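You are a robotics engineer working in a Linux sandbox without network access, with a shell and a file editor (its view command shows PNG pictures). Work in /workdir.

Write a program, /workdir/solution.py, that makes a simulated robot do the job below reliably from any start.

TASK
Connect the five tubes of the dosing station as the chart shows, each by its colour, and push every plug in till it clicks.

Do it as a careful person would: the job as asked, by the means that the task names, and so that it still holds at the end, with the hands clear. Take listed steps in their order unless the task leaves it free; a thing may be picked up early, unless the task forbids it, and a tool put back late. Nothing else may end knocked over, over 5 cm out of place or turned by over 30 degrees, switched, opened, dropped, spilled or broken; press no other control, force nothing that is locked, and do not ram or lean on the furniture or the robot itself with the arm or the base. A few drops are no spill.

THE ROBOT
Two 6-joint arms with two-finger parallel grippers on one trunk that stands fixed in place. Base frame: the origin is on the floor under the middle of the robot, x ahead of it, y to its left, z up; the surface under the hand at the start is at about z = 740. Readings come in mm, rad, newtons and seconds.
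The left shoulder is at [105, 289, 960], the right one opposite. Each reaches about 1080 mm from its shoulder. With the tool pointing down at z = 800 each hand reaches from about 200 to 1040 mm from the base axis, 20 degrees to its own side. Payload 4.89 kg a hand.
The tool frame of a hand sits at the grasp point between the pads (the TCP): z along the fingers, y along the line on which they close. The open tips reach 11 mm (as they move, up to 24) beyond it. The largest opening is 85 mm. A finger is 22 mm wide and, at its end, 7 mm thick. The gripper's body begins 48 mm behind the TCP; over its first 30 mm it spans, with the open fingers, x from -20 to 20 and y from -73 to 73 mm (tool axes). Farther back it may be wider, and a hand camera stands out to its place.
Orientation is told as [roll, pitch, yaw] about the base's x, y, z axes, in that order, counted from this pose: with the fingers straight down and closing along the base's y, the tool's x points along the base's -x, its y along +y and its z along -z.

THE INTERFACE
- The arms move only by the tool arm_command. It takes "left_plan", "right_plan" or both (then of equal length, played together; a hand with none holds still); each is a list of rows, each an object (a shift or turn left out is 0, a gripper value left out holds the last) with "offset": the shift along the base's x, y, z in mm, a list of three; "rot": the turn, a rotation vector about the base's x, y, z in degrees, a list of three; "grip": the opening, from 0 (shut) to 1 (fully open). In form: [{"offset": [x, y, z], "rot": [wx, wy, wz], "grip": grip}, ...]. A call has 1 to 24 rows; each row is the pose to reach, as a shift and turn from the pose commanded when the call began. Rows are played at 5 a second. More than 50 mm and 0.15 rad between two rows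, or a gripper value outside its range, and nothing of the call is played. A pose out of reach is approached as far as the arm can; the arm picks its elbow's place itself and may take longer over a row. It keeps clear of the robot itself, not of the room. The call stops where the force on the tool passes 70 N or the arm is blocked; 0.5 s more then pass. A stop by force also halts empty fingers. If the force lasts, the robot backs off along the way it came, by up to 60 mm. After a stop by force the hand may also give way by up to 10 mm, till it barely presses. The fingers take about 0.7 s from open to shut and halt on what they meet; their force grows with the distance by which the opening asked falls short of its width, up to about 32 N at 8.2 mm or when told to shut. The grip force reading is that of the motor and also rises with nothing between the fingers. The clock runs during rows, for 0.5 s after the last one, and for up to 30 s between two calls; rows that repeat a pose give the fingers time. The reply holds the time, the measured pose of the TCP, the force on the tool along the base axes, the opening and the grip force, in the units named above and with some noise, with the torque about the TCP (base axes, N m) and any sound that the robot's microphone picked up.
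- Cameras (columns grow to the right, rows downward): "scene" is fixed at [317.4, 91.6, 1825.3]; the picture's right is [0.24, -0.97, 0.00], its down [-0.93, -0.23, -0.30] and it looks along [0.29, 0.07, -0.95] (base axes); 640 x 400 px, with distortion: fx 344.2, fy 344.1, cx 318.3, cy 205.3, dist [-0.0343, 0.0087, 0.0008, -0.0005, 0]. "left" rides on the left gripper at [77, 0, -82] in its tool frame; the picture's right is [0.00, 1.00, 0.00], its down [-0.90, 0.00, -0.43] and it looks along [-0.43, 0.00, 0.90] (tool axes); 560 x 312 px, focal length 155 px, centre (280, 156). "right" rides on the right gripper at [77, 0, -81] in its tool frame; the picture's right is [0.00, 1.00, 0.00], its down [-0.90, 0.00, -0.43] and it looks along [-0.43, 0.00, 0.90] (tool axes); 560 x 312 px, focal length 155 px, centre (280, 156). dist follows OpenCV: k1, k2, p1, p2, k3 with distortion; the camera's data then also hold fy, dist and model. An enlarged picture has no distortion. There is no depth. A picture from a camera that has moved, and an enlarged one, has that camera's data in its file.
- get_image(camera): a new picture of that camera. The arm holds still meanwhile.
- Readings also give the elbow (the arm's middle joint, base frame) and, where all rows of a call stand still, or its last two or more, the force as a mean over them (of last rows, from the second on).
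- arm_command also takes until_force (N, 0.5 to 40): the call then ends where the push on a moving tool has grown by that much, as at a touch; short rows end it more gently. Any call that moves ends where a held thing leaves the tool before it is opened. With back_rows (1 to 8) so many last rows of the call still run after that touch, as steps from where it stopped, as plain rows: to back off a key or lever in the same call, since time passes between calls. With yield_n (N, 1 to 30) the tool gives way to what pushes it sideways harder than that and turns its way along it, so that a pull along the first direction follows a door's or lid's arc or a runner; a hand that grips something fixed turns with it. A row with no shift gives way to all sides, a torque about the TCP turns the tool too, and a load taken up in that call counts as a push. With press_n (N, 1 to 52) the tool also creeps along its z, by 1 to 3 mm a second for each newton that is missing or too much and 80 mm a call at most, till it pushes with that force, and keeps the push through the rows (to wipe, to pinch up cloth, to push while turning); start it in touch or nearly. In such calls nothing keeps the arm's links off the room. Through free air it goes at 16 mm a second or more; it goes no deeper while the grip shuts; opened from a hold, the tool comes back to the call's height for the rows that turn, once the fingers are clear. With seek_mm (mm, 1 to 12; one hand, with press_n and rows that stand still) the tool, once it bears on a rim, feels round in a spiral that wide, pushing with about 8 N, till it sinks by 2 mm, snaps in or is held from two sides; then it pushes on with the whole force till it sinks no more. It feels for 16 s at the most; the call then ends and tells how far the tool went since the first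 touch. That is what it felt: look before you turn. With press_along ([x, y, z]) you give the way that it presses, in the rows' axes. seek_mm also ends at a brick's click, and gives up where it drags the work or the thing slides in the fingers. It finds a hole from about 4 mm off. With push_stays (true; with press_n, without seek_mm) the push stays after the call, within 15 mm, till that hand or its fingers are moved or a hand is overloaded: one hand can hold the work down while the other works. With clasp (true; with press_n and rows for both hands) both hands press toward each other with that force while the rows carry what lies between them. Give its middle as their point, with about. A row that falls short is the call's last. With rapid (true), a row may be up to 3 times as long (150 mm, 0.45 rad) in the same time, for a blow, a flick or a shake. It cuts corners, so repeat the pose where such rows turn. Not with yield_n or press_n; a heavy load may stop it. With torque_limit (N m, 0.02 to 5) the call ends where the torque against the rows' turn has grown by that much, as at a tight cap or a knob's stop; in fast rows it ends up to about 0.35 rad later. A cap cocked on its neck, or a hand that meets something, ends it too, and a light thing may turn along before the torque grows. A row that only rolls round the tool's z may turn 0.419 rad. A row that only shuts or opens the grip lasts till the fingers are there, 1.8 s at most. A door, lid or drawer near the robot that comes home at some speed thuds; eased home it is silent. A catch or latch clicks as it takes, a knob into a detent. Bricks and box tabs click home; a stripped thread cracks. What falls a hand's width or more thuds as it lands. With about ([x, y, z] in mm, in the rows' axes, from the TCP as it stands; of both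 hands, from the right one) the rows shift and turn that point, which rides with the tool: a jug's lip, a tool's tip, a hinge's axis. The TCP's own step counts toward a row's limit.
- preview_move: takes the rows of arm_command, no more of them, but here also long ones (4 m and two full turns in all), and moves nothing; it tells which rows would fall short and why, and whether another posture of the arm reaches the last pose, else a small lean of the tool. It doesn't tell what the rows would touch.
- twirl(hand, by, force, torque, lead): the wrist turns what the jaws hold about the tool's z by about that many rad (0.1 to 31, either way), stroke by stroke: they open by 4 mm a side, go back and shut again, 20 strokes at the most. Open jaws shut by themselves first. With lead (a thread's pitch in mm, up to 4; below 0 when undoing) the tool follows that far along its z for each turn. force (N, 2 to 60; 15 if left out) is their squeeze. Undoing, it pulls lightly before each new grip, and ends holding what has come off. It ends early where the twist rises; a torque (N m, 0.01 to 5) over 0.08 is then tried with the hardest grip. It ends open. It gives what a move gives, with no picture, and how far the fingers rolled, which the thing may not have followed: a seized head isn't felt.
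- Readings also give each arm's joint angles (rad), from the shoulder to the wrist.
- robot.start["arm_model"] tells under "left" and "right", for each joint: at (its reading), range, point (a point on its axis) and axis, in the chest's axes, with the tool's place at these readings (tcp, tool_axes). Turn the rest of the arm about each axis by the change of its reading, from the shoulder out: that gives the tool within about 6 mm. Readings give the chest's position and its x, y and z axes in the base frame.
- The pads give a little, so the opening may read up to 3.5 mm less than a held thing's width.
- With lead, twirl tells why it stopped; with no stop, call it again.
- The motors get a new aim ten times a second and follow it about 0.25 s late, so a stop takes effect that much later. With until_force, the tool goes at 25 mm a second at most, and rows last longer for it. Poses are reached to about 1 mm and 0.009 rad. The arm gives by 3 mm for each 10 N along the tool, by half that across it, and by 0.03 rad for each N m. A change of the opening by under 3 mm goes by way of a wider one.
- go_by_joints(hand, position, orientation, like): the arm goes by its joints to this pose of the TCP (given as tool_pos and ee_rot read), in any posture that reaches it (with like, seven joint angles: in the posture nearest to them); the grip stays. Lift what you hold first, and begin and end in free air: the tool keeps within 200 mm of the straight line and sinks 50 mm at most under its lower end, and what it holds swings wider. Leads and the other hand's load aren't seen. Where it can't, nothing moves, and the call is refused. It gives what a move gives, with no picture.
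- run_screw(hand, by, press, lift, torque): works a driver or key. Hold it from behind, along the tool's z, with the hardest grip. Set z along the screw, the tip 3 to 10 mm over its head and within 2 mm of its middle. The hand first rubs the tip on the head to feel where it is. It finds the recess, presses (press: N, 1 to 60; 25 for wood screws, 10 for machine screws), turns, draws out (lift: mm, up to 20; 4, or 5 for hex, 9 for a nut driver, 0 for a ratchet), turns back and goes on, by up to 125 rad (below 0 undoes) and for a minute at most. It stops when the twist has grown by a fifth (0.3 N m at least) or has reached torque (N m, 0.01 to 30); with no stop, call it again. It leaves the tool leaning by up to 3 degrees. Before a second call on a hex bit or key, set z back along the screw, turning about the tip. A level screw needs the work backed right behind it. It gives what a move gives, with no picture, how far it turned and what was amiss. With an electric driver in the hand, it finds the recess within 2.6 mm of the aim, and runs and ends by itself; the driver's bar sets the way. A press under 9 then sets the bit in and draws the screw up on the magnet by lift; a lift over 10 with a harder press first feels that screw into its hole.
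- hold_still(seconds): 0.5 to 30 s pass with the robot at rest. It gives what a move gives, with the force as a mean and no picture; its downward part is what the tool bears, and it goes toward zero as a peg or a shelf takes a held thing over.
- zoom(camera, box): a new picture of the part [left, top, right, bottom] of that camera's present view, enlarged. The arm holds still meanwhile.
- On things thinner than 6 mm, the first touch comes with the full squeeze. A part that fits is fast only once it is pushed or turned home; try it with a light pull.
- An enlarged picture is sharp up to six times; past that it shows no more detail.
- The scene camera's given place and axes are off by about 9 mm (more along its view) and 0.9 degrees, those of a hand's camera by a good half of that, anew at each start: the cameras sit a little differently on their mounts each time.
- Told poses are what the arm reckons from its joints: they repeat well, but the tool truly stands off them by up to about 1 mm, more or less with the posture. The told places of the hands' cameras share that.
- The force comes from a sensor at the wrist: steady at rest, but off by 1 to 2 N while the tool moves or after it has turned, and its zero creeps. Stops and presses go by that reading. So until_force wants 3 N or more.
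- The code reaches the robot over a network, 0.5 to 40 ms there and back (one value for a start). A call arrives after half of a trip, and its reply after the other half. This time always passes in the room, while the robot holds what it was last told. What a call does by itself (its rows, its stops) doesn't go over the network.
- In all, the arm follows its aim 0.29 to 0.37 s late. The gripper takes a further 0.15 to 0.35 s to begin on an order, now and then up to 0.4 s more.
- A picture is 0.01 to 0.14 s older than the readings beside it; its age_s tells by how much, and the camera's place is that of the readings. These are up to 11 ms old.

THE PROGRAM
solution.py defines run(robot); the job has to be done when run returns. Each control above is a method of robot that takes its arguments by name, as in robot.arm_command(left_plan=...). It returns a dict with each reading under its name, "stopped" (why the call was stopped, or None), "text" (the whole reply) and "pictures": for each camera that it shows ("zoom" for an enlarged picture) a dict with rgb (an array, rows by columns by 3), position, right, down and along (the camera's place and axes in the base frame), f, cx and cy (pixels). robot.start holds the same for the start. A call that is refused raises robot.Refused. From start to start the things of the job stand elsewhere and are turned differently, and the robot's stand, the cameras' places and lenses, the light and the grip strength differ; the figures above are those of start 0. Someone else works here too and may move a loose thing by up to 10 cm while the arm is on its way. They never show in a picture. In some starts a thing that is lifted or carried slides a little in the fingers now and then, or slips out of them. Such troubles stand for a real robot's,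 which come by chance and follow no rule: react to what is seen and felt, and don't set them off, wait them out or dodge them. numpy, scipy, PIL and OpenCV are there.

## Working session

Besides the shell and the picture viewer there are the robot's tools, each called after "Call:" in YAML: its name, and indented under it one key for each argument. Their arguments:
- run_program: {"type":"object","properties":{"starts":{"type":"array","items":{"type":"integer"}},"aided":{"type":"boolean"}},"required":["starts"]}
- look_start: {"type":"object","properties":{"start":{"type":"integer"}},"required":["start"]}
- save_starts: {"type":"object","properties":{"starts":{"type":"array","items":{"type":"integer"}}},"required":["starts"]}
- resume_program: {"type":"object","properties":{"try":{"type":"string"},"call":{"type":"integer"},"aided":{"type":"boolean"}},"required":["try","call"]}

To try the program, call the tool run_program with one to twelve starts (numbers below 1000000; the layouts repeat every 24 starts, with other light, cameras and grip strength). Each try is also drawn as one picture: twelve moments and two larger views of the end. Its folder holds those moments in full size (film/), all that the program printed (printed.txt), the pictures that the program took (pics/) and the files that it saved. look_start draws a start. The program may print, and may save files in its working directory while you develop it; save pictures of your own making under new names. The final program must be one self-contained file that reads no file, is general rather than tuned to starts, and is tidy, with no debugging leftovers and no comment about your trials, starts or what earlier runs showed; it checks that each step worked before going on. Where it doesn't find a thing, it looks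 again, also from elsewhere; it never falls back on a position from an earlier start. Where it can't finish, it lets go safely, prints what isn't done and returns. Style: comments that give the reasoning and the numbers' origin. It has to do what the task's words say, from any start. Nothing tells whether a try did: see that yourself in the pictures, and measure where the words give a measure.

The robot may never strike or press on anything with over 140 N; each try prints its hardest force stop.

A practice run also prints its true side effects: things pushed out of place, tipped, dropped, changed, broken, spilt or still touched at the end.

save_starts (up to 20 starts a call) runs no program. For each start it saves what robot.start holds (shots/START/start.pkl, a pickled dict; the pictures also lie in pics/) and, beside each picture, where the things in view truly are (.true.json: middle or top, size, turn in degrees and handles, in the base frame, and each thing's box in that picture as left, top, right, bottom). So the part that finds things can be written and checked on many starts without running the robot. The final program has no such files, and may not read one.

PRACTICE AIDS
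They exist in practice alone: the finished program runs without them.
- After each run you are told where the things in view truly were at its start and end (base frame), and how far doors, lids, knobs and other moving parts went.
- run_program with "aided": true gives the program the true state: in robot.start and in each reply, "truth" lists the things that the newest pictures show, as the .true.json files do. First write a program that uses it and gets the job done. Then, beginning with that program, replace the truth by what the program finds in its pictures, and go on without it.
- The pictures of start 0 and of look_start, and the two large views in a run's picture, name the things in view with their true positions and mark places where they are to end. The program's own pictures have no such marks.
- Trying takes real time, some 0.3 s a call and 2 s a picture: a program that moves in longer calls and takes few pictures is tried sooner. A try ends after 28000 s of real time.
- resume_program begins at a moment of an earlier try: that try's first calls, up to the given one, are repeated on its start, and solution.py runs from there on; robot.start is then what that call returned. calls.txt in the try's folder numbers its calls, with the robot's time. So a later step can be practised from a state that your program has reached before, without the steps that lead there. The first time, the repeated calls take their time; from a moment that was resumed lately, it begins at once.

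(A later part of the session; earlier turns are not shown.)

```bash
cd /workdir; cat src/45_plugging.py src/50_setup.py
```

```text
GRIP_AT = -4.0          # so far behind the body's middle, the fingers end 7 mm before the unit's face
PLUG_OPENING = 25.0     # leaves 3 mm on each side of a plug
PLUG_WIDTHS = 13.5, 20.5  # the body is 16 mm across its flats and 18.6 across its corners
CARRY_Z = SOCKET_Z + 42  # a carried plug and the finger tips pass 20 mm over the seated plugs
SEATED_DEPTH = NOZZLE_END - BODY_HALF
SEATING_ROLLS = np.array([0, 8, -8, 15, -15, 22, 30])


def grip_pose(point, yaw, tilt, roll, opening):
    """The pose with the point between the pads and the tips 7 mm below it, but 1 mm off the table."""
    pose = pose_with([0, 0, FINGER_TIP], point, yaw, tilt, roll)
    x, y, z = tool_axes(pose)[..., 2, :].T
    lowest_corner = FINGER_HALF * np.abs(x) + (opening / 2 + FINGER_THICK) * np.abs(y)
    return backed(pose, np.minimum(pose[..., 2] + FINGER_TIP * z - TABLE_Z - 1 - lowest_corner, 7) / z)


def let_go(hand, opening):
    hand.held = None
    hand.grip(opening)
    hand.follow([backed(hand.pose, 70)])


def set_down(hand, z, opening):
    """Lowers what the fingers still hold till the TCP is at this height or it touches, and lets go."""
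    if hand.opening > 2:
        with suppress(Trouble):
            hand.follow([shifted(hand.pose, (z - hand.tcp[2]) * UP)], step=5, until_force=6)
    let_go(hand, opening)


def close_on(hand, pose, shut_to, widths):
    """Comes down to the pose and shuts the fingers; what they meet must be within the widths."""
    opening = hand.opening
    hand.follow([backed(pose, 22)])
    hand.follow([pose], step=4, until_force=8)
    is_down = norm(hand.tcp - pose[:3]) < 5
    if is_down:
        hand.grip(shut_to)
    if not is_down or not widths[0] < hand.opening < widths[1]:
        log('grip failed', norm(hand.tcp - pose[:3]), hand.opening)  #DBG
        let_go(hand, opening)
        raise Trouble('the fingers met something else')


def pick_plug(hand, plug, pose, station):
    """Grips a plug from about the given pose, after two looks at it on the way down."""
    tilt, roll = pose[4:]
    hand.travel(backed(pose, 110), station, PLUG_OPENING)
    views = []
    # The first look finds the plug on the table; with the second, its height and lean are seen too.
    for times, sigmas, changes, above in ((5, [6, 6, 1, 12, 2, 5], {0: (0, -5, 5), 1: (0, -5, 5)}, 50),
                                          (4.5, [5, 5, 4, 10, 8, 15], {2: (0, 6), 5: (0, -20, 20)}, None)):
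        views.append(hand.look(plug.middle, times))
        plug = fit_plug(plug, sigmas, changes, (4, 4, 2.5, 1.6, 1, 0.7, 0.7), views, station)
        log('seen', plug)  #DBG
        show('lying', draw_fit(views[-1], plug))  #DBG
        yaw = pose[3] + wrap(plug.yaw - pose[3])
        pose = grip_pose(plug.at(GRIP_AT), yaw, np.clip(tilt + plug.pitch, 0, 28), roll, PLUG_OPENING)
        if plug.score < 0.25 or hand.clearance(pose, PLUG_OPENING, station)[0] < -1:
            raise Trouble('the plug is not where it was')
        if above:
            hand.follow([backed(pose, above)])
    close_on(hand, pose, 0, PLUG_WIDTHS)
    hand.hold(plug)
    # The pads bring it into their middle plane.
    hand.held = replace(hand.held, middle=hand.held.middle * [1, 0, 1], yaw=180.0, roll=180.0, score=0.0)


def seating_pose(hand, socket, gap, station):
    """The pose that holds the plug in line with its socket, with a gap before its nozzle.

    The hand is rolled as far as it must be to have room from there till the plug is home.
    """
    hole, yaw = station.hole(socket), station.unit_of(socket).yaw
    x, _, z = hand.held.axis
    tilt = np.degrees(np.arctan2(z, -x))
    poses = [hand.unwound(pose_with(hand.held.at(NOZZLE_END), hole - way * heading(yaw), yaw, tilt, SEATING_ROLLS))
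             for way in (gap, 35, -SEATED_DEPTH)]
    rooms = np.min([hand.clearance(pose, PLUG_OPENING, station) for pose in poses], 0)
    best = np.argmax(np.minimum(rooms, 12) - 0.05 * np.abs(SEATING_ROLLS))
    log('roll', SEATING_ROLLS[best], 'room', rooms[best])  #DBG
    if rooms[best] < -1:
        raise Trouble('the plug lies too badly in the fingers')
    return poses[0][best]


def look_at_held(hand, towards, station):
    """Measures how the plug lies in the fingers, where it may have slid or turned."""
    if not PLUG_WIDTHS[0] < hand.opening < PLUG_WIDTHS[1]:
        raise Trouble('the plug slipped out')
    view = hand.look((hand.plug().at(-BOOT_END) + towards) / 2, 3)
    reaches = (2, 1.4, 1, 0.7, 0.7)
    plug = fit_plug(hand.plug(), [1.5, 0.4, 1, 1, 3, 5], {}, reaches, [view], station)
    if not hand.held.score or plug.score < 0.75 * hand.held.score:
        # A narrow grip means that the pads lie on the flats, not on the corners.
        hand.held = replace(hand.held, middle=hand.held.middle * [1, 0, 1], yaw=180.0, roll=180.0)
        changes = {0: range(-12, 13, 3), 4: (0, -8, 8, -16, 16), 5: (0,) if hand.opening > 18.3 else (-25, 25)}
        plug = fit_plug(hand.plug(), [5, 0.4, 3, 1, 10, 25], changes, reaches, [view], station)
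    if plug.score < 0.3:
        show('badheld', draw_fit(view, plug))  #DBG
        raise Trouble('the plug is not seen between the fingers')
    hand.hold(plug)
    log('held', hand.held)  #DBG
    return view


def carry(hand, goal, anchor, station):
    """Takes the held plug to a pose; anchor is the tube's other plug if that is seated."""
    def slack(poses):
        # A tube leaves a boot straight for about 25 mm; where the plug lay it may have been nearly taut.
        ends = poses[:, :3] + tool_axes(poses) @ hand.held.at(-BOOT_END - 25)
        return TUBE_LENGTH - 42 - norm(ends - anchor.at(-BOOT_END - 25))[2:].max()

    height = CARRY_Z + hand.tcp[2] - hand.plug().middle[2]
    # Dragging a tube takes under 2 N; one that is caught must not pull at a unit.
    if hand.follow(hand.route(goal, hand.opening, station, height, slack if anchor else None), until_force=9):
        raise Trouble('the tube caught on something or slipped out')


def put_back(hand, pose, anchor, station):
    """Lays the held plug down at the pose that picked it up or, failing that, where the hand is."""
    if hand.opening > PLUG_WIDTHS[0]:
        with suppress(Trouble):
            carry(hand, shifted(pose, 20 * UP), anchor, station)
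    set_down(hand, pose[2] + 1, PLUG_OPENING)


def line_up(hand, socket, station):
    """Looks at plug and hole together, twice, and brings the nozzle's end right before the hole."""
    unit_ = station.unit_of(socket)
    for gap, across in ((16, 14), (4, 4)):
        hole = station.hole(socket)
        view = look_at_held(hand, hole, station)
        seen = [view.at_height(point, SOCKET_Z) for point in find_holes(view, hole, unit_.yaw, across, across / 2)]
        show('aim', draw_fit(view, hand.plug(), seen))  #DBG
        if seen:
            log('hole off', seen[0] - hole)  #DBG
            unit_.place = unit_.place + seen[0] - hole
        elif gap > 10:
            raise Misplaced(unit_)
        if hand.follow([seating_pose(hand, socket, gap, station)], step=10, until_force=9):
            raise Trouble('the plug met something before its socket')


def push_home(hand, socket, station):
    """Pushes till the latch clicks, which takes 10 to 13 N."""
    unit_ = station.unit_of(socket)
    hole, axis, rest = station.hole(socket), heading(unit_.yaw), hand.force

    def depth():
        return (hand.plug().at(NOZZLE_END) - hole) @ axis

    def clicks(reply):
        return 'snap' in str(reply.get('heard'))

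    aside = hole - hand.plug().at(NOZZLE_END) + axis * depth()
    clicked = clicks(hand.push(axis * (8 - depth()) + 0.6 * aside, 1, until_force=8))
    if depth() < 4.5 and not clicked:
        clicked = clicks(hand.command([{}] * 3, press_n=16, seek_mm=4, press_along=axis.tolist()))
    for _ in range(4):
        load = hand.force - rest
        if clicked or depth() < 4.5 or -load @ axis > 26:
            break
        # The arm gives 0.15 mm a newton sideways; going most of that along eases a plug that rubs.
        way = axis * max(SEATED_DEPTH + 1.5 - depth(), 2) + 0.1 * (load - axis * (load @ axis))
        clicked = clicks(hand.push(way, 1, until_force=16))
    if not clicked:
        # Draws the plug out again; one that stays under a light pull has latched after all.
        hand.push(0.15 * (hand.force - rest), 2)
        hand.push(-axis * (depth() + 25), 2, until_force=7)
        if depth() < SEATED_DEPTH - 5:
            raise Trouble('the plug did not click')
    # What it went beyond its length, the unit has slid.
    unit_.place = unit_.place + axis * max(depth() - SEATED_DEPTH - 2, 0)
    station.seated.add(socket)
    hand.push(0.15 * (hand.force - rest), 2)
    log('residual', hand.plug().at(BODY_HALF + 4) - hole, 'aside', aside)  #DBG


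def draw_out(hand, obstacles, station):
    """Draws the nozzle from under any tube that it would hook on its way up."""
    plug = hand.plug()
    back = shifted(hand.pose, 8 * UP - 30 * heading(plug.yaw))
    if (gaps_between(obstacles, np.array([plug.at(BODY_HALF + 4), plug.at(NOZZLE_END)])).min(initial=99) < 16
            and hand.clearance(back, hand.opening, station)[0] > 3):
        hand.follow([back], step=10, until_force=9)


def seat_plug(hand, tube, pose, socket, obstacles, station):
    """Takes a tube's first plug from the table into a socket; on any trouble it is laid down again."""
    pick_plug(hand, tube.plugs[0], pose, station)
    picked_at = hand.pose
    try:
        draw_out(hand, obstacles, station)
        carry(hand, seating_pose(hand, socket, 35, station), tube.anchor, station)
        line_up(hand, socket, station)
        push_home(hand, socket, station)
    except Trouble:
        put_back(hand, picked_at, tube.anchor, station)
        raise
    let_go(hand, 28)


def shift_tube(hand, pinch, way, opening, station):
    """Pinches a tube, takes it through the poses of the way and lays it down."""
    hand.travel(backed(pinch, 70), station, opening)
    # 3 mm short of the tube's width, the fingers squeeze with about a third of their force.
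    close_on(hand, pinch, 2 * TUBE_R - 3, (0, 10))
    stopped = hand.follow(way[:-1], step=25, until_force=9)
    set_down(hand, way[-1][2], 16)
    if stopped:
        raise Trouble('the tube caught on something or slipped out')
def locate_station(hand):
    """Looks for the pumps' rings from high above the table, from one place after the other."""
    for x, y, tilt in ((450, 180, 25), (380, 180, 25), (450, 60, 25), (450, 260, 30), (520, 150, 15)):
        hand.follow([pose_with(CAMERA_PLACE, [x, y, 1250], 0, tilt)], opening=0)
        middle = find_pump_rings(hand.look(hand.tcp + hand.tool @ [-30, 0, 300], 2))
        if middle is not None:
            return Station(middle)
    raise Trouble('the station was not found')


def find_sockets(view, unit, offsets):
    """Where a unit's holes at these offsets are, if it stands near its supposed place; else None."""
    for forward in (0, 20, -20, 40, -40, 60, 80, 100):
        middle = unit.point(-forward, offsets.mean(), SOCKET_Z)
        seen = find_holes(view, middle, unit.yaw, np.ptp(offsets) / 2 + 35, 9)
        # All holes are at one height, which tells how far off each is.
        holes = sorted((view.at_height(hole, SOCKET_Z) for hole in seen), key=lambda hole: -hole[1])
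        rows = [row for row in map(np.array, itertools.combinations(holes, len(offsets)))
                if np.all(np.abs(norm(np.diff(row, axis=0)) + np.diff(offsets)) < 9)]
        if rows:
            return min(rows, key=lambda row: norm(row.mean(0) - middle))
    return None


def views_of(hand, point, station):
    """Pictures of a point on the sockets' face from one side after the other, as a tube may hide it."""
    for eye, yaw, tilt in (((-200, 0, 110), 0, 30), ((-150, -50, 130), 20, 20), ((-150, 50, 130), -20, 20),
                           ((-240, 0, 90), 0, 40)):
        poses = pose_with(CAMERA_PLACE, point + eye, yaw, tilt, np.array([0, 10, 20, 30]))
        free = poses[hand.clearance(poses, FULL_OPENING, station) > 25]
        if len(free):
            hand.travel(free[0], station, FULL_OPENING)
            yield hand.look(point, 3.5)


def scan_unit(hand, unit, station):
    """Finds a unit's place and turn by its free sockets."""
    offsets = np.array([left for port, left in unit.sockets.items() if f'{unit.name} {port}' not in station.seated])
    for view in views_of(hand, unit.place, station):
        holes = find_sockets(view, unit, offsets)
        if holes is not None:
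            if len(holes) > 1:
                unit.yaw = angle_of(holes[0] - holes[-1]) - 90
            unit.place = holes.mean(0) - offsets.mean() * heading(unit.yaw + 90)
            if unit.kind == 'can':
                unit.yaw = can_yaw(unit, [view])
            log('scan', unit.name, unit.place.round(1), round(unit.yaw, 1))  #DBG
            return
    raise Trouble(f'the sockets of the {unit.name} were not found')


def is_empty(hand, socket, station):
    """Whether the hole of a socket is to be seen."""
    hole, yaw = station.hole(socket), station.unit_of(socket).yaw
    return any(find_holes(view, hole, yaw, 8, 5) for view in itertools.islice(views_of(hand, hole, station), 2))


def calibrate(hand, station):
    """Finds the error of the camera's mount from the feed unit's holes, seen from six sides."""
    feed = station.units['FEED']
    scan_unit(hand, feed, station)
    offsets, sightings = np.array(list(feed.sockets.values())), []
    for eye, *angles in (((-230, 0, 110), 0, 35, 0), ((-190, -50, 130), 45, 25, 0), ((-190, 0, 170), 0, 5, 0),
                         ((-190, 50, 130), -45, 25, 0), ((-170, 0, 110), 0, 30, 25), ((-170, 0, 110), 0, 30, -25),
                         ((-200, -30, 120), 25, 25, 15), ((-200, 30, 120), -25, 25, -15)):
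        if len(sightings) < 6:
            hand.travel(pose_with(CAMERA_PLACE, feed.place + eye, *angles), station)
            view = hand.look(feed.place, 3)
            holes = find_sockets(view, feed, offsets)
            if holes is not None:
                sightings.append((view, view.project(holes)))

    def misses(x):
        # The unknowns: the mount's turn and shift, the feed unit's place and turn.
        holes = x[6:9] + np.outer(offsets, heading(x[9] + 90))
        terms = []
        for view, pixels in sightings:
            view.correct(x[:6])
            terms.append(((view.project(holes) - pixels) * np.linalg.norm(x[6:9] - view.place) / view.f).ravel())
        # A sighting is good to 0.4 mm; the mount is off by about 0.01 rad and 4 mm, as given.
        return np.concatenate([np.concatenate(terms) / 0.4, x[:3] / 0.01, x[3:6] / 4, [(x[8] - SOCKET_Z) / 0.7]])

    if len(sightings) >= 4:
        fit = least_squares(misses, [0] * 6 + [*feed.place, feed.yaw], x_scale='jac', loss='soft_l1', f_scale=2)
        log('calibrated', hand.name, len(sightings), np.degrees(fit.x[:3]).round(2), fit.x[3:].round(2), 'miss', np.median(np.abs(fit.fun)).round(2), np.abs(fit.fun).max().round(2))  #DBG
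        if np.median(np.abs(fit.fun)) < 1:
            hand.fix = fit.x[:6]
            feed.place, feed.yaw = np.array([*fit.x[6:8], SOCKET_Z]), fit.x[9]
            return
    raise Trouble('the %s camera could not be calibrated' % hand.name)
```

```bash
cd /workdir; cat src/55_plan.py src/60_job.py; cat dbg_run.py dbg.py; cat an.py
```

```text
SURE_LEAD = 8.0     # as much as a line costs that strays from its tube for 20 mm


def finger_room(poses, opening, spheres):
    """How far spheres stay from the fingers, and from the space between them, on the way down."""
    x, y, z = np.einsum('nkj,nji->ink', spheres[None, :, :3] - poses[:, None, :3], tool_axes(poses))
    radii = spheres[:, 3]
    # From 6 mm above their tips on the fingers thicken. A tube in the air gives way to them.
    half = opening / 2 + FINGER_THICK + 0.5 * lack(z - radii / 2, FINGER_TIP - 6) - 8 * (spheres[:, 2] > PLUG_Z + 17)
    return np.min(np.hypot(lack(FINGER_HALF, np.abs(x)), lack(half, np.abs(y))) - radii, 1, initial=50)


def only_if(condition, cost):
    return np.where(condition, cost, np.inf)


class Planner:
    """Chooses the next step from a survey. Costs are reckoned as mm of way; inf means it can't be done."""

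    def __init__(self, survey, station, hands, active):
        self.survey, self.station, self.hands, self.active = survey, station, hands, active

    def tasks(self):
        """Each plug that may go next: its cost, its tube with that plug first, and its socket."""
        station = self.station
        for colour in COLOURS:
            tubes = [tube for tube in self.survey.tubes if tube.colour == colour]
            for link in station.links(colour, 1):
                for tube in tubes:
                    if tube.plugs[0].socket in link:
                        yield -400, tube.reversed(), link[1 - link.index(tube.plugs[0].socket)]
            # The left tube takes the left pair of sockets and its left plug the left one: nothing crosses.
            loose = sorted((tube for tube in tubes if not tube.plugs[0].socket), key=lambda t: -t.path[:, 1].mean())
            for tube, link in zip(loose, station.links(colour, 0)):
                tube = tube if tube.path[0, 1] > tube.path[-1, 1] else tube.reversed()
                for tube, socket in ((tube, link[0]), (tube.reversed(), link[1])):
                    yield self.opening_cost(tube, link, socket), tube, socket

    def opening_cost(self, tube, link, socket):
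        """The cost of beginning a link. The finished loop will hang over 190 mm of table before its sockets."""
        face, holes = self.station.face_x(), [self.station.hole(name) for name in link]
        buried = sum(plug.middle[0] > face - 210 and holes[1][1] - 30 < plug.middle[1] < holes[0][1] + 30
                     for other in self.survey.tubes if set(other.plugs) != set(tube.plugs)
                     for plug in other.plugs if plug and not plug.socket)
        # A tube that is pulled trails behind; one that is pushed bulges and shoves its far plug.
        pushed = lack(norm(self.station.hole(socket) - tube.path[-1]), 330)
        # One that hangs over the table's edge may slide off at a touch; a seated plug secures it.
        hangs = not self.station.on_table(tube.spheres(), 4 if all(tube.plugs) else 45).all()
        return (face - tube.path[:, 0].mean()) + 60 * tube.cover + 30 * buried + 0.3 * pushed - 500 * hangs

    def hands_for(self, socket):
        """The hands that reach a socket, each with the cost of using it."""
        hole, yaw = self.station.hole(socket), self.station.unit_of(socket).yaw
        for hand in self.hands:
            poses = [hand.unwound(grip_pose(hole - way * heading(yaw), yaw, 15, SEATING_ROLLS, PLUG_OPENING))
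                     for way in (19, 70)]
            if np.min([hand.clearance(pose, PLUG_OPENING, self.station) for pose in poses], 0).max() > 0:
                yield hand, 10 * (hand is not self.active) + 0.1 * lack(hand.side * hole[1], 0)

    def room(self, hand, poses, opening):
        """The hand's room from the station while it comes down to each of the poses."""
        return np.min([hand.clearance(backed(poses, by), opening, self.station) for by in (0, 55, 110)], 0)

    def grip(self, tube, socket):
        """The best way to grip a tube's first plug: cost, hand and pose."""
        plug, best = tube.plugs[0], (np.inf, None, None)
        # A latched plug can't be taken back, so it must be sure that this one is the anchor's partner.
        if plug is None or (tube.anchor and tube.lead < SURE_LEAD):
            return best
        tilts, rolls = np.array(list(itertools.product((10, 17, 24), (0, -5, 5)))).T
        for hand, cost in self.hands_for(socket):
            poses = hand.unwound(grip_pose(plug.at(GRIP_AT), plug.yaw, tilts, rolls, PLUG_OPENING))
            room = self.room(hand, poses, PLUG_OPENING)
            free = finger_room(poses, PLUG_OPENING, self.survey.obstacles(tube))
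            costs = only_if((room > 3) & (free > 0),
                            cost + tilts - 10 + 6 * np.abs(rolls) + 3 * lack(room, 10) + 10 * lack(free, 4))
            if costs.min() < best[0]:
                best = costs.min(), hand, poses[np.argmin(costs)]
        return best

    def pinches(self, tube, unseen):
        """The best way to pinch the tube at each point: cost, index on the path, hand, pose, opening."""
        obstacles, found = self.survey.obstacles(tube), {}
        # Within 110 mm of a socket the tube is too high for the pads.
        indices = np.arange(3, len(tube.path) - (22 if tube.anchor else 4), 2)
        index, flip, tilt, roll = np.array(list(itertools.product(indices, (0, 180), (0, -8, 8), (0, -5, 5))),
                                           int).reshape(-1, 4).T
        if not len(index):
            return []
        points = tube.path[index] * [1, 1, 0] + (TABLE_Z + TUBE_R) * UP
        course = angle_of(tube.path[index - 2] - tube.path[index + 2])
        # Fingers that come down askew need less room toward the station, and turn the tube as they shut.
        for hand, skew, spare in itertools.product(self.hands, (0, -20, 20, -40, 40), (0, 12)):
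            opening = 16 + spare + 2 * FINGER_HALF * abs(np.tan(np.radians(skew)))
            poses = hand.unwound(grip_pose(points, course + flip + skew, tilt, roll, opening))
            room, free = self.room(hand, poses, opening), finger_room(poses, opening, obstacles)
            costs = only_if((room > 3) & (free > 0) & self.station.on_table(points, 8),
                            0.6 * (unseen + TRACE_STEP * index) + 0.6 * abs(skew) - spare + 2 * np.abs(tilt)
                            + 8 * np.abs(roll) + 3 * lack(room, 10) + 8 * lack(free, 5) + 10 * (hand is not self.active))
            for k in np.flatnonzero(np.isfinite(costs)):
                if costs[k] < found.get((index[k], hand), [np.inf])[0]:
                    found[index[k], hand] = costs[k], index[k], hand, poses[k], opening, skew
        return list(found.values())

    def shift(self, tube, socket, tried):
        """The best way to take a tube's first plug to a free place: cost, hand, pinch, way, opening.

        The tube is stiff enough that the tail before the pinch keeps its shape in the air.
        """
        station, obstacles, path = self.station, self.survey.obstacles(tube), tube.path
        unseen = 0 if tube.plugs[0] else lack(TRACE_STEP * (len(path) - 1), TUBE_LENGTH)
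        pinches = [(cost + 60 * sum(norm(pose[:2] - place[:2]) < 25 for place in tried), index, hand, pose, *more)
                   for cost, index, hand, pose, *more in self.pinches(tube, unseen)]
        *moves, extra = np.array(list(itertools.product(range(-180, 181, 15), range(-180, 181, 15), [0], (0, -30, 30)))).T
        moves, best = np.transpose(moves), (np.inf,)
        # Two tubes that can't be told apart must be parted widely.
        least = 80 if tube.anchor and tube.lead < SURE_LEAD else 25
        for cost, index, hand, pinch, opening, skew in sorted(pinches, key=lambda option: option[0])[:8]:
            point, tail = path[index], unseen + TRACE_STEP * index + BOOT_END
            course = angle_of(path[index - 2] - path[index + 2])
            plug = tube.plugs[0] or Plug(tube.colour, point + tail * heading(course), course)
            # The tube swings about a point near its far end, bending a little as it does.
            pivot = path[max(len(path) - 11, index + 4) if index + 4 < len(path) else -1]
            reach, ends = norm(point - pivot), point + moves
            turn = 1.3 * wrap(angle_of(ends - pivot) - angle_of(point - pivot)) + extra
            middles = ends + norm((plug.middle - point)[:2]) * heading(angle_of(plug.middle - point) + turn)
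            middles[:, 2], yaws = PLUG_Z, plug.yaw + turn
            longest = max(reach, TRACE_STEP * (len(path) - 11 - index) - 25) if tube.anchor else np.inf
            keep = (station.on_table(middles, 35) & station.on_table(ends, 15) & (norm(middles - plug.middle) > least)
                    & (norm(ends - pivot) <= longest) & (np.abs(turn) < 120))
            if not keep.any():
                continue
            ends, turn, middles, yaws = ends[keep], turn[keep], middles[keep], yaws[keep]
            grips = grip_pose(middles + GRIP_AT * heading(yaws), yaws, 15, 0, PLUG_OPENING)
            room = np.max([self.room(user, user.unwound(grips), PLUG_OPENING) for user, _ in self.hands_for(socket)],
                          0, initial=-100)
            free = finger_room(grips, PLUG_OPENING, obstacles)
            goals = grip_pose(ends * [1, 1, 0] + (TABLE_Z + TUBE_R + 5) * UP, pinch[3] - skew + turn, *pinch[4:], 16)
            goals[:, 2] = pinch[2] + 4
            costs = only_if((room > 3) & (free > 0) & (self.room(hand, goals, 16) > 5),
                            cost + 0.3 * norm(ends - point) + 0.3 * np.abs(turn) + 0.5 * np.abs(extra[keep])
                            + 4 * lack(room, 15 + 0.2 * tail) + 5 * lack(free, 10 + 0.1 * tail)
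                            + 3 * lack(finger_room(goals, 16, obstacles), 3) + 2 * lack(middles[:, 0] - station.front, 60)
                            + lack(norm(ends - pivot), reach - 20) + 0.1 * norm(middles - station.hole(socket)))
            if costs.min() < best[0]:
                goal = goals[np.argmin(costs)]
                way = [shifted(pose, min(10 + 0.6 * tail, 65 if tube.anchor else 100) * UP) for pose in (pinch, goal)]
                if tube.anchor:
                    # What is lifted far must come nearer to the socket.
                    way = [shifted(pose, -unit(pose[:3] - pivot) * lack(longest + 10, norm(pose[:3] - 21 * UP - pivot)))
                           for pose in way]
                if hand.clearance(in_steps([pinch, *way, goal], 15, 8), 8, station).min() > 0:
                    best = costs.min(), hand, pinch, [*way, goal], opening
        return best
MOST_STEPS = 45     # ten plugs, and several tries for each


class Job:
    def __init__(self, robot):
        self.left, self.right = self.hands = Hand(robot, 'left'), Hand(robot, 'right')
        self.station = None
        self.active = self.left
        self.failures = Counter()   # steps that didn't seat a plug, by socket
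        self.missed = []            # where plugs lay that were tried in vain
        self.pinched = []           # where tubes were pinched

    def rest_pose(self, hand):
        """High up at its own side, clear of the wall and of the other arm's work."""
        return np.array([400, 380, 1120, 0, 0, 0.]) if hand is self.left else np.array([420, -480, 1100, 0, 0, 0.])

    def use(self, hand):
        if hand is not self.active:
            self.active.travel(self.rest_pose(self.active), self.station)
            self.active = hand

    def set_up(self):
        self.right.follow([shifted(self.right.pose, 60 * UP), self.rest_pose(self.right)], FULL_OPENING)
        self.station = station = locate_station(self.left)
        station.measure_edges(self.pictures_of_table())
        for hand, names in ((self.right, ('GUM pump', 'GUM can')), (self.left, ('WATER can', 'DEV pump', 'DEV can'))):
            self.use(hand)
            hand.grip(FULL_OPENING)
            calibrate(hand, station)
            for name in names:
                scan_unit(hand, station.units[name], station)
        station.measure_edges(self.pictures_of_table())
        log('edges', station.front, station.left, station.right)  #DBG

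    def pictures_of_table(self, aside=(0, 0, 0)):
        """Four enlarged pictures from 450 mm up cover the table at about 1 mm a pixel."""
        hand, station = self.active, self.station
        eye = np.add([station.face_x() - 220, (station.left + station.right) / 2, TABLE_Z + 450], aside)
        hand.travel(pose_with(CAMERA_PLACE, eye, 0, 0), station)
        width, height = CAMERA_SIZE / 3
        return [hand.zoom([x, y, x + width, y + height]) for y in (5, 100) for x in (285 - width, 275)]

    def nearer_hand(self, point):
        self.use(self.left if point[1] > -30 else self.right)
        return self.active

    def plugs_hold(self, survey):
        """Looks closely at each socket whose tube wasn't seen; one that is empty has to be done again."""
        station = self.station
        empty = {socket for socket in survey.doubtful()
                 if is_empty(self.nearer_hand(station.hole(socket)), socket, station)}
        station.seated -= empty
        return not empty

    def step(self, survey):
        """Seats the plug that costs least, or first takes it to a place where it can be gripped."""
        planner = Planner(survey, self.station, self.hands, self.active)
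        options = []
        for cost, tube, socket in planner.tasks():
            grip_cost, *grip = planner.grip(tube, socket)
            if tube.plugs[0] and sum(norm(tube.plugs[0].middle - place) < 15 for place in self.missed) > 1:
                grip_cost = np.inf
            options.append((cost + 80 * self.failures[socket] + min(grip_cost, 120), grip_cost, tube, socket, grip))
        log('options', [(round(o[0]), o[3], o[1] < np.inf) for o in options])  #DBG
        for _, grip_cost, tube, socket, (hand, pose) in sorted(options, key=lambda option: option[0]):
            if grip_cost < np.inf:
                log('SEAT', hand.name, socket, tube.plugs[0], pose)  #DBG
                show('map', draw_map(survey, [finger_marks(pose, PLUG_OPENING)]))  #DBG
                self.failures[socket] += 1
                self.missed.append(tube.plugs[0].middle)
                self.use(hand)
                seat_plug(hand, tube, pose, socket, survey.obstacles(tube), self.station)
                return True
            cost, *shift = planner.shift(tube, socket, self.pinched)
            if shift:
                hand, pinch, way, opening = shift
                log('SHIFT', round(cost), hand.name, socket, pinch, way[-1], opening)  #DBG
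                show('map', draw_map(survey, [finger_marks(pinch, opening), finger_marks(way[-1], 8)]))  #DBG
                self.failures[socket] += 0.5
                self.pinched.append(pinch)
                self.use(hand)
                shift_tube(hand, pinch, way, opening, self.station)
                return True
        show('map', draw_map(survey))  #DBG
        return False

    def work(self):
        """Surveys and takes a step till a survey shows all done, or none from four places shows a step."""
        places = [(0, 0, 0), (-35, 60, 0), (35, -60, 0), (0, 0, 40)]
        in_vain, misplaced = 0, []
        for _ in range(MOST_STEPS):
            try:
                while misplaced:
                    unit_ = misplaced.pop()
                    scan_unit(self.nearer_hand(unit_.place), unit_, self.station)
                views = self.pictures_of_table(places[in_vain])
                dump('survey', (self.station, views))  #DBG
                survey = Survey(views, self.station)
                log('doubtful', survey.doubtful(), 'loops', [round(loop.cost) for loop in survey.loops])  #DBG
                if self.plugs_hold(survey):
                    in_vain = 0 if self.step(survey) else in_vain + 1
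                    if in_vain == len(places) or (in_vain and not self.undone()):
                        return
            except Misplaced as trouble:
                log('TROUBLE misplaced')  #DBG
                misplaced += trouble.args
            except Trouble as trouble:
                log('TROUBLE', trouble)  #DBG
                pass  #DBG

    def undone(self):
        seated = self.station.seated if self.station else set()
        return [f'the {COLOUR_NAMES[colour]} tube from {left} to {right}' for colour, left, right in CHART
                if not seated.issuperset((left, right))]


def run(robot):
    job = Job(robot)
    try:
        job.set_up()
        job.work()
        job.active.travel(job.rest_pose(job.active), job.station)
    except Trouble as trouble:
        print('Stopped:', trouble)
    print('Not connected: ' + '; '.join(job.undone()) if job.undone() else 'All five tubes are connected.')
import pickle as _pickle, time as _time
VERBOSE = False
np.set_printoptions(suppress=True, precision=2, linewidth=200)
_LOG = open('log.txt', 'w')
_T0 = _time.time()
_N = [0]
def log(*a):
    print('%5.0f' % (_time.time() - _T0), *a, file=_LOG, flush=True)
def show(name, im):
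    _N[0] += 1
    cv2.imwrite('d%03d_%s.jpg' % (_N[0], name), im)
    log('   picture d%03d_%s' % (_N[0], name))
def _plain(o):
    if isinstance(o, (list, tuple)): return [_plain(x) for x in o]
    if isinstance(o, dict): return {k: _plain(v) for k, v in o.items()}
    if type(o).__name__ == 'View': return dict(_cls='View', **{**o.__dict__, 'rgb': o.rgb.astype(np.uint8)})
    if type(o).__name__ in ('Station', 'Unit', 'Plug', 'Tube'): return dict(_cls=type(o).__name__, **_plain(o.__dict__))
    return o
def dump(name, o):
    _N[0] += 1
    _pickle.dump(_plain(o), open('d%03d_%s.pkl' % (_N[0], name), 'wb'))
    log('   dump d%03d_%s' % (_N[0], name))
def draw_map(survey, marks=()):
    m, tubes = survey.table, survey.tubes + survey.loops
    im = np.clip(m.relative * 110, 0, 255).astype(np.uint8)[:, :, ::-1].copy()
    def px(p): return np.round(m.cell(np.asarray(p, float))[..., ::-1]).astype(np.int32)
    for t in tubes:
        cv2.polylines(im, [px(t.path)], False, (0, 0, 255), 1)
        for p in t.plugs:
            if p: cv2.arrowedLine(im, tuple(map(int, px(p.at(-15)))), tuple(map(int, px(p.at(30)))), (0, 255, 0) if not p.socket else (255, 0, 255), 1, tipLength=0.2)
    for p in survey.clutter:
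        cv2.circle(im, tuple(map(int, px(p[:3]))), 1, (255, 0, 255), -1)
    for a in marks:
        cv2.polylines(im, [px(a)], False, (255, 255, 0), 1)
    return im[::-1, ::-1].copy()


def draw_fit(view, plug, holes=()):
    im = view.rgb.astype(np.uint8)[:, :, ::-1].copy()
    if plug is not None:
        pts, _, outer, _ = plug_outline(plug, view)
        for p, o in zip(view.project(plug.middle + pts @ plug.axes.T), outer):
            cv2.circle(im, tuple(map(int, np.round(p))), 1, (0, 0, 255) if o else (0, 255, 0), -1)
        cv2.drawMarker(im, tuple(map(int, np.round(view.project(plug.at(NOZZLE_END))))), (255, 0, 255), cv2.MARKER_CROSS, 8)
    for h in holes:
        cv2.drawMarker(im, tuple(map(int, np.round(view.project(h)))), (0, 255, 255), cv2.MARKER_TILTED_CROSS, 8)
    return im


def finger_marks(pose, opening):
    h = opening / 2 + FINGER_THICK
    return np.array([pose[:3] + tool_axes(pose) @ [x, y, FINGER_TIP] for x, y in ((-11, -h), (-11, h), (11, h), (25, 0), (11, -h), (-11, -h))])
import sys,re,glob,numpy as np
np.set_printoptions(suppress=True,precision=2,linewidth=170)
A={k:[] for k in('far','near','held1','held2','hole1','hole2','w','room')}
for d in sorted(glob.glob('runs/%s_start*'%sys.argv[1]),key=lambda d:int(d.split('start')[1])):
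    out=[];k=h=o=0
    for l in open(d+'/log.txt'):
        t=l.split()[0] if l.split() else ''
        if ' SEAT ' in l: m=re.search(r'SEAT (\w)\w+ (.*) Plug',l); out.append(m[1]+':'+''.join(w[0] for w in m[2].split())); k=h=o=0
        elif ' SHIFT ' in l: out.append('<shift %s>'%l.split()[2])
        elif 'TROUBLE' in l: out.append('[!%s %s]'%(t,l.split('TROUBLE')[1].strip()[:34]))
        elif 'seek_mm' in l: out.append('(seek %s)'%t)
        elif 'doubtful' in l and '[]' not in l: out.append('(?%s %s)'%(t,l.split('doubtful')[1].strip()))
        elif ' seen ' in l: A['far' if k==0 else 'near'].append(float(re.search(r'score=([\d.]+)',l)[1])); k+=1
        elif ' held ' in l: A['held1' if h==0 else 'held2'].append(float(re.search(r'score=([\d.]+)',l)[1])); h+=1
        elif 'hole off' in l: A['hole1' if o==0 else 'hole2'].append(np.linalg.norm(np.array(re.search(r'\[(.*)\]',l)[1].split(),float))); o+=1
        elif ' room ' in l: A['room'].append(float(l.split()[-1]))
        elif 'rows' in l and re.search('thud|crack|fell|left the|blocked|slip',l): out.append('{%s %s}'%(t,l.split(' w ')[1].strip()[:60]))
    print(d[5:],' '.join(out))
for k,v in A.items():
    if v: print(k,len(v),np.percentile(v,[0,2,10,50,90,100]))
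```

```bash
cd /workdir; for d in runs/012_start* runs/011_start*; do echo $d $(grep -h ' edges ' $d/log.txt); grep -h ' scan ' $d/log.txt | cut -c6- | tr '\n' ';'; echo; done
```

```text
runs/012_start100 111 edges 478.4016591925201 678.940425197033 -211.05957480296695
 scan FEED [791.9 172.1 790. ] -0.7; scan GUM pump [789.9   9.7 790. ] -0.1; scan GUM can [ 748.6 -113.6  790. ] -5.5; scan FEED [808.7 171.  790. ] -0.6; scan WATER can [789.9 324.8 790. ] 0.5; scan DEV pump [789.6 449.9 790. ] -0.0; scan DEV can [772.7 582.5 790. ] 0.0; scan GUM pump [789.4   8.6 790. ] -0.0;
runs/012_start102 127 edges 431.35195666859227 506.5155582461449 -309.4844417538551
 scan FEED [728.6  78.3 790. ] 0.4; scan GUM pump [740. -91. 790.] 0.1; scan GUM can [ 740.3 -215.   790. ] 0.0; scan FEED [725.6  67.9 790. ] 0.2; scan WATER can [740.1 224.8 790. ] 0.0; scan DEV pump [740.  347.3 790. ] 0.4; scan DEV can [732.8 477.7 790. ] -3.0;
runs/012_start103 116 edges 429.35518944831483 578.6932373214792 -311.30676267852084
 scan FEED [740.2  78.7 790. ] -1.0; scan GUM pump [740.3 -91.4 790. ] -0.1; scan GUM can [ 735.6 -214.6  790. ] 1.0; scan FEED [729.7  82.2 790. ] -0.9; scan WATER can [739.8 224.7 790. ] 0.5; scan DEV pump [740. 350. 790.] -0.1; scan DEV can [712.3 470.1 790. ] 7.0;
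runs/012_start104 105 edges 430.4781067225233 578.4034956634558 -311.59650433654417
 scan FEED [738.5  73.6 790. ] -1.1; scan GUM pump [739.1 -91.2 790. ] 0.0; scan GUM can [ 700.4 -213.6  790. ] -3.0; scan FEED [745.5  74.1 790. ] 0.4; scan WATER can [684.1 220.9 790. ] 1.0; scan DEV pump [739.6 349.6 790. ] 0.1; scan DEV can [727.4 470.  790. ] 3.5;
runs/012_start105 104 edges 430.16768021197254 578.2308717413925 -311.76912825860745
 scan FEED [739.1  65.6 790. ] 1.1; scan GUM pump [729.3 -88.3 790. ] -2.1; scan GUM can [ 724.1 -213.5  790. ] -12.0; scan FEED [728.4  70.3 790. ] 0.3; scan WATER can [736.  220.6 790. ] 1.0; scan DEV pump [733.  352.9 790. ] -1.4; scan DEV can [728.9 480.9 790. ] 3.0;
runs/012_start107 95 edges 431.3932390016689 578.4548556249368 -311.54514437506316
 scan FEED [746.3  67.4 790. ] -0.5; scan GUM pump [740.4 -91.2 790. ] -0.1; scan GUM can [ 740.5 -215.3  790. ] 0.0; scan FEED [745.5  78.3 790. ] 0.4; scan WATER can [741.2 225.6 790. ] 0.0; scan DEV pump [741.4 350.5 790. ] 0.0; scan DEV can [741.5 475.9 790. ] 0.0;
runs/012_start110 104 edges 428.8667685582534 577.8222954743462 -312.1777045256538
 scan FEED [746.6  73.7 790. ] -0.6; scan GUM pump [737.8 -91.6 790. ] 0.3; scan GUM can [ 723.  -214.5  790. ] 0.5; scan FEED [736.6  71.9 790. ] -0.5; scan WATER can [736.7 228.9 790. ] -2.0; scan DEV pump [739.3 349.9 790. ] 0.4; scan DEV can [703.7 471.5 790. ] 5.0;
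runs/012_start111 104 edges 479.80496830205743 626.6644567335477 -262.3355432664523
 scan FEED [793.1 119.3 790. ] -0.6; scan GUM pump [790.8 -41.6 790. ] -0.2; scan GUM can [ 781.4 -172.4  790. ] -2.0; scan FEED [782.7 120.1 790. ] 0.3; scan WATER can [788.3 271.5 790. ] 1.5; scan DEV pump [789.3 399.9 790. ] -0.1; scan DEV can [778.1 519.8 790. ] 6.0;
runs/012_start112 107 edges 430.6636430942367 579.0918686749682 -310.90813132503183
 scan FEED [729.1  69.6 790. ] -0.4; scan GUM pump [740.2 -91.4 790. ] -0.3; scan GUM can [ 717.3 -216.5  790. ] 1.0; scan FEED [736.9  75.2 790. ] 0.2; scan WATER can [721.9 223.1 790. ] 0.0; scan DEV pump [739.7 349.9 790. ] -0.1; scan DEV can [731.3 483.8 790. ] 9.0;
runs/012_start113 94 edges 380.1599155620372 630.9790306380555 -258.0209693619444
 scan FEED [690.  117.1 790. ] 1.3; scan GUM pump [689.5 -40.5 790. ] -0.1; scan GUM can [ 689.7 -164.7  790. ] 0.0; scan FEED [702.5 115.5 790. ] 1.0; scan WATER can [689.5 275.  790. ] 0.5; scan DEV pump [689.9 400.  790. ] -0.1; scan DEV can [681.6 531.  790. ] 4.0;
runs/012_start97 96 edges 430.0350912097948 580.339442655683 -309.660557344317
 scan FEED [732.7  73.6 790. ] 0.0; scan GUM pump [739.8 -90.6 790. ] -0.0; scan GUM can [ 736.  -215.1  790. ] -6.5; scan FEED [744.8  73.  790. ] 0.1; scan WATER can [739.8 224.6 790. ] 0.5; scan DEV pump [739.5 349.5 790. ] -0.1; scan DEV can [730.  478.2 790. ] -3.0;
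runs/012_start99 107 edges 430.649562902438 580.2251104378644 -308.7748895621356
 scan FEED [740.1  69.2 790. ] 0.6; scan GUM pump [739.9 -91.7 790. ] -0.2; scan GUM can [ 723.  -211.4  790. ] -11.5; scan FEED [740.6  72.8 790. ] -0.6; scan WATER can [739.2 225.7 790. ] 0.5; scan DEV pump [731.2 352.4 790. ] 0.6; scan DEV can [738.6 475.7 790. ] 0.0;
runs/011_start0 90 edges 381.402595548906 629.3481906373729 -260.65180936262715
 scan FEED [692.6 118.9 790. ] 1.2; scan GUM pump [689.2 -41.1 790. ] 0.1; scan GUM can [ 661.4 -162.9  790. ] -6.0; scan FEED [682.7 117.5 790. ] 1.1; scan WATER can [689.6 274.8 790. ] 0.5; scan DEV pump [690.1 399.8 790. ] -0.1; scan DEV can [662.3 530.1 790. ] -2.5;
runs/011_start10 83 edges 430.6567379501937 577.8598769418961 -313.1401230581039
 scan FEED [717.9  68.4 790. ] 2.4; scan GUM pump [738.9 -91.  790. ] 0.1; scan GUM can [ 738.8 -215.2  790. ] 0.0; scan FEED [718.9  64.1 790. ] 2.2; scan WATER can [741.7 224.6 790. ] 0.0; scan DEV pump [736.6 351.7 790. ] -2.5; scan DEV can [723.5 475.8 790. ] 4.0;
runs/011_start11 86 edges 430.77521171484625 578.7068823144928 -310.29311768550724
 scan FEED [736.1  69.6 790. ] 0.4; scan GUM pump [739.1 -90.2 790. ] 0.1; scan GUM can [ 739.9 -214.6  790. ] 0.0; scan FEED [740.   67.5 790. ] 0.5; scan WATER can [740.2 224.2 790. ] 0.0; scan DEV pump [739.9 349.1 790. ] -0.0; scan DEV can [739.7 474.  790. ] 0.0;
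runs/011_start12 97 edges 431.20237356423615 579.5547867026747 -309.44521329732527
 scan FEED [728.   75.3 790. ] -1.0; scan GUM pump [739.2 -87.6 790. ] 0.5; scan GUM can [ 739.9 -214.8  790. ] 0.0; scan FEED [727.4  77.3 790. ] 1.1; scan WATER can [720.3 227.2 790. ] 0.0; scan DEV pump [738.7 350.4 790. ] -0.4; scan DEV can [725.8 479.5 790. ] -2.0;
runs/011_start13 85 edges 329.6288049598495 578.7002682839593 -312.2997317160407
 scan FEED [651.3  71.  790. ] -0.2; scan GUM pump [640.9 -91.6 790. ] -0.4; scan GUM can [ 640.6 -215.6  790. ] 0.0; scan FEED [648.7  70.8 790. ] 0.0; scan WATER can [639.3 225.1 790. ] 0.0; scan DEV pump [639.4 349.8 790. ] 0.2; scan DEV can [630.2 470.5 790. ] 0.5;
runs/011_start18 88 edges 378.68796784695724 678.0933949900924 -210.9066050099076
 scan FEED [688.  170.6 790. ] 2.7; scan GUM pump [689.4   8.6 790. ] -0.2; scan GUM can [ 688.9 -115.2  790. ] 0.0; scan FEED [681.2 170.2 790. ] 1.6; scan WATER can [689.7 324.  790. ] 0.0; scan DEV pump [689.6 449.1 790. ] -0.1; scan DEV can [689.6 574.  790. ] 0.0;
runs/011_start19 82 edges 429.9022914034523 580.5294376544564 -307.4705623455436
 scan FEED [747.2  72.7 790. ] 1.7; scan GUM pump [740.1 -91.  790. ] -0.1; scan GUM can [ 740.1 -215.1  790. ] 0.0; scan FEED [748.2  75.4 790. ] -0.6; scan WATER can [739.3 226.2 790. ] 0.5; scan DEV pump [723.  354.3 790. ] 0.3; scan DEV can [728.  481.6 790. ] 1.5;
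runs/011_start2 85 edges 431.1962221461034 579.7861855921235 -310.2138144078765
 scan FEED [738.   81.3 790. ] -0.0; scan GUM pump [725.7 -91.8 790. ] 0.4; scan GUM can [ 737.4 -212.   790. ] -1.0; scan FEED [755.9  75.  790. ] 0.9; scan WATER can [736.6 221.4 790. ] 2.5; scan DEV pump [742.2 349.7 790. ] 0.1; scan DEV can [733.8 483.9 790. ] 9.0;
runs/011_start22 81 edges 379.52888572134907 627.6725785279612 -261.32742147203885
 scan FEED [708.5 118.5 790. ] -0.9; scan GUM pump [690.4 -40.9 790. ] -0.0; scan GUM can [ 661.3 -163.8  790. ] -2.5; scan FEED [686.3 119.2 790. ] 0.9; scan WATER can [669.3 271.7 790. ] 0.5; scan DEV pump [688.6 399.7 790. ] -0.1; scan DEV can [682.3 530.3 790. ] 12.5;
runs/011_start5 87 edges 430.7300037544162 578.1124247559246 -311.8875752440754
 scan FEED [735.8  74.3 790. ] 0.9; scan GUM pump [739.7 -91.1 790. ] 0.4; scan GUM can [ 731.3 -216.8  790. ] -5.0; scan FEED [742.1  73.3 790. ] 0.1; scan WATER can [740.  224.8 790. ] 0.5; scan DEV pump [739.7 349.7 790. ] 0.2; scan DEV can [719.1 471.8 790. ] 1.0;
```

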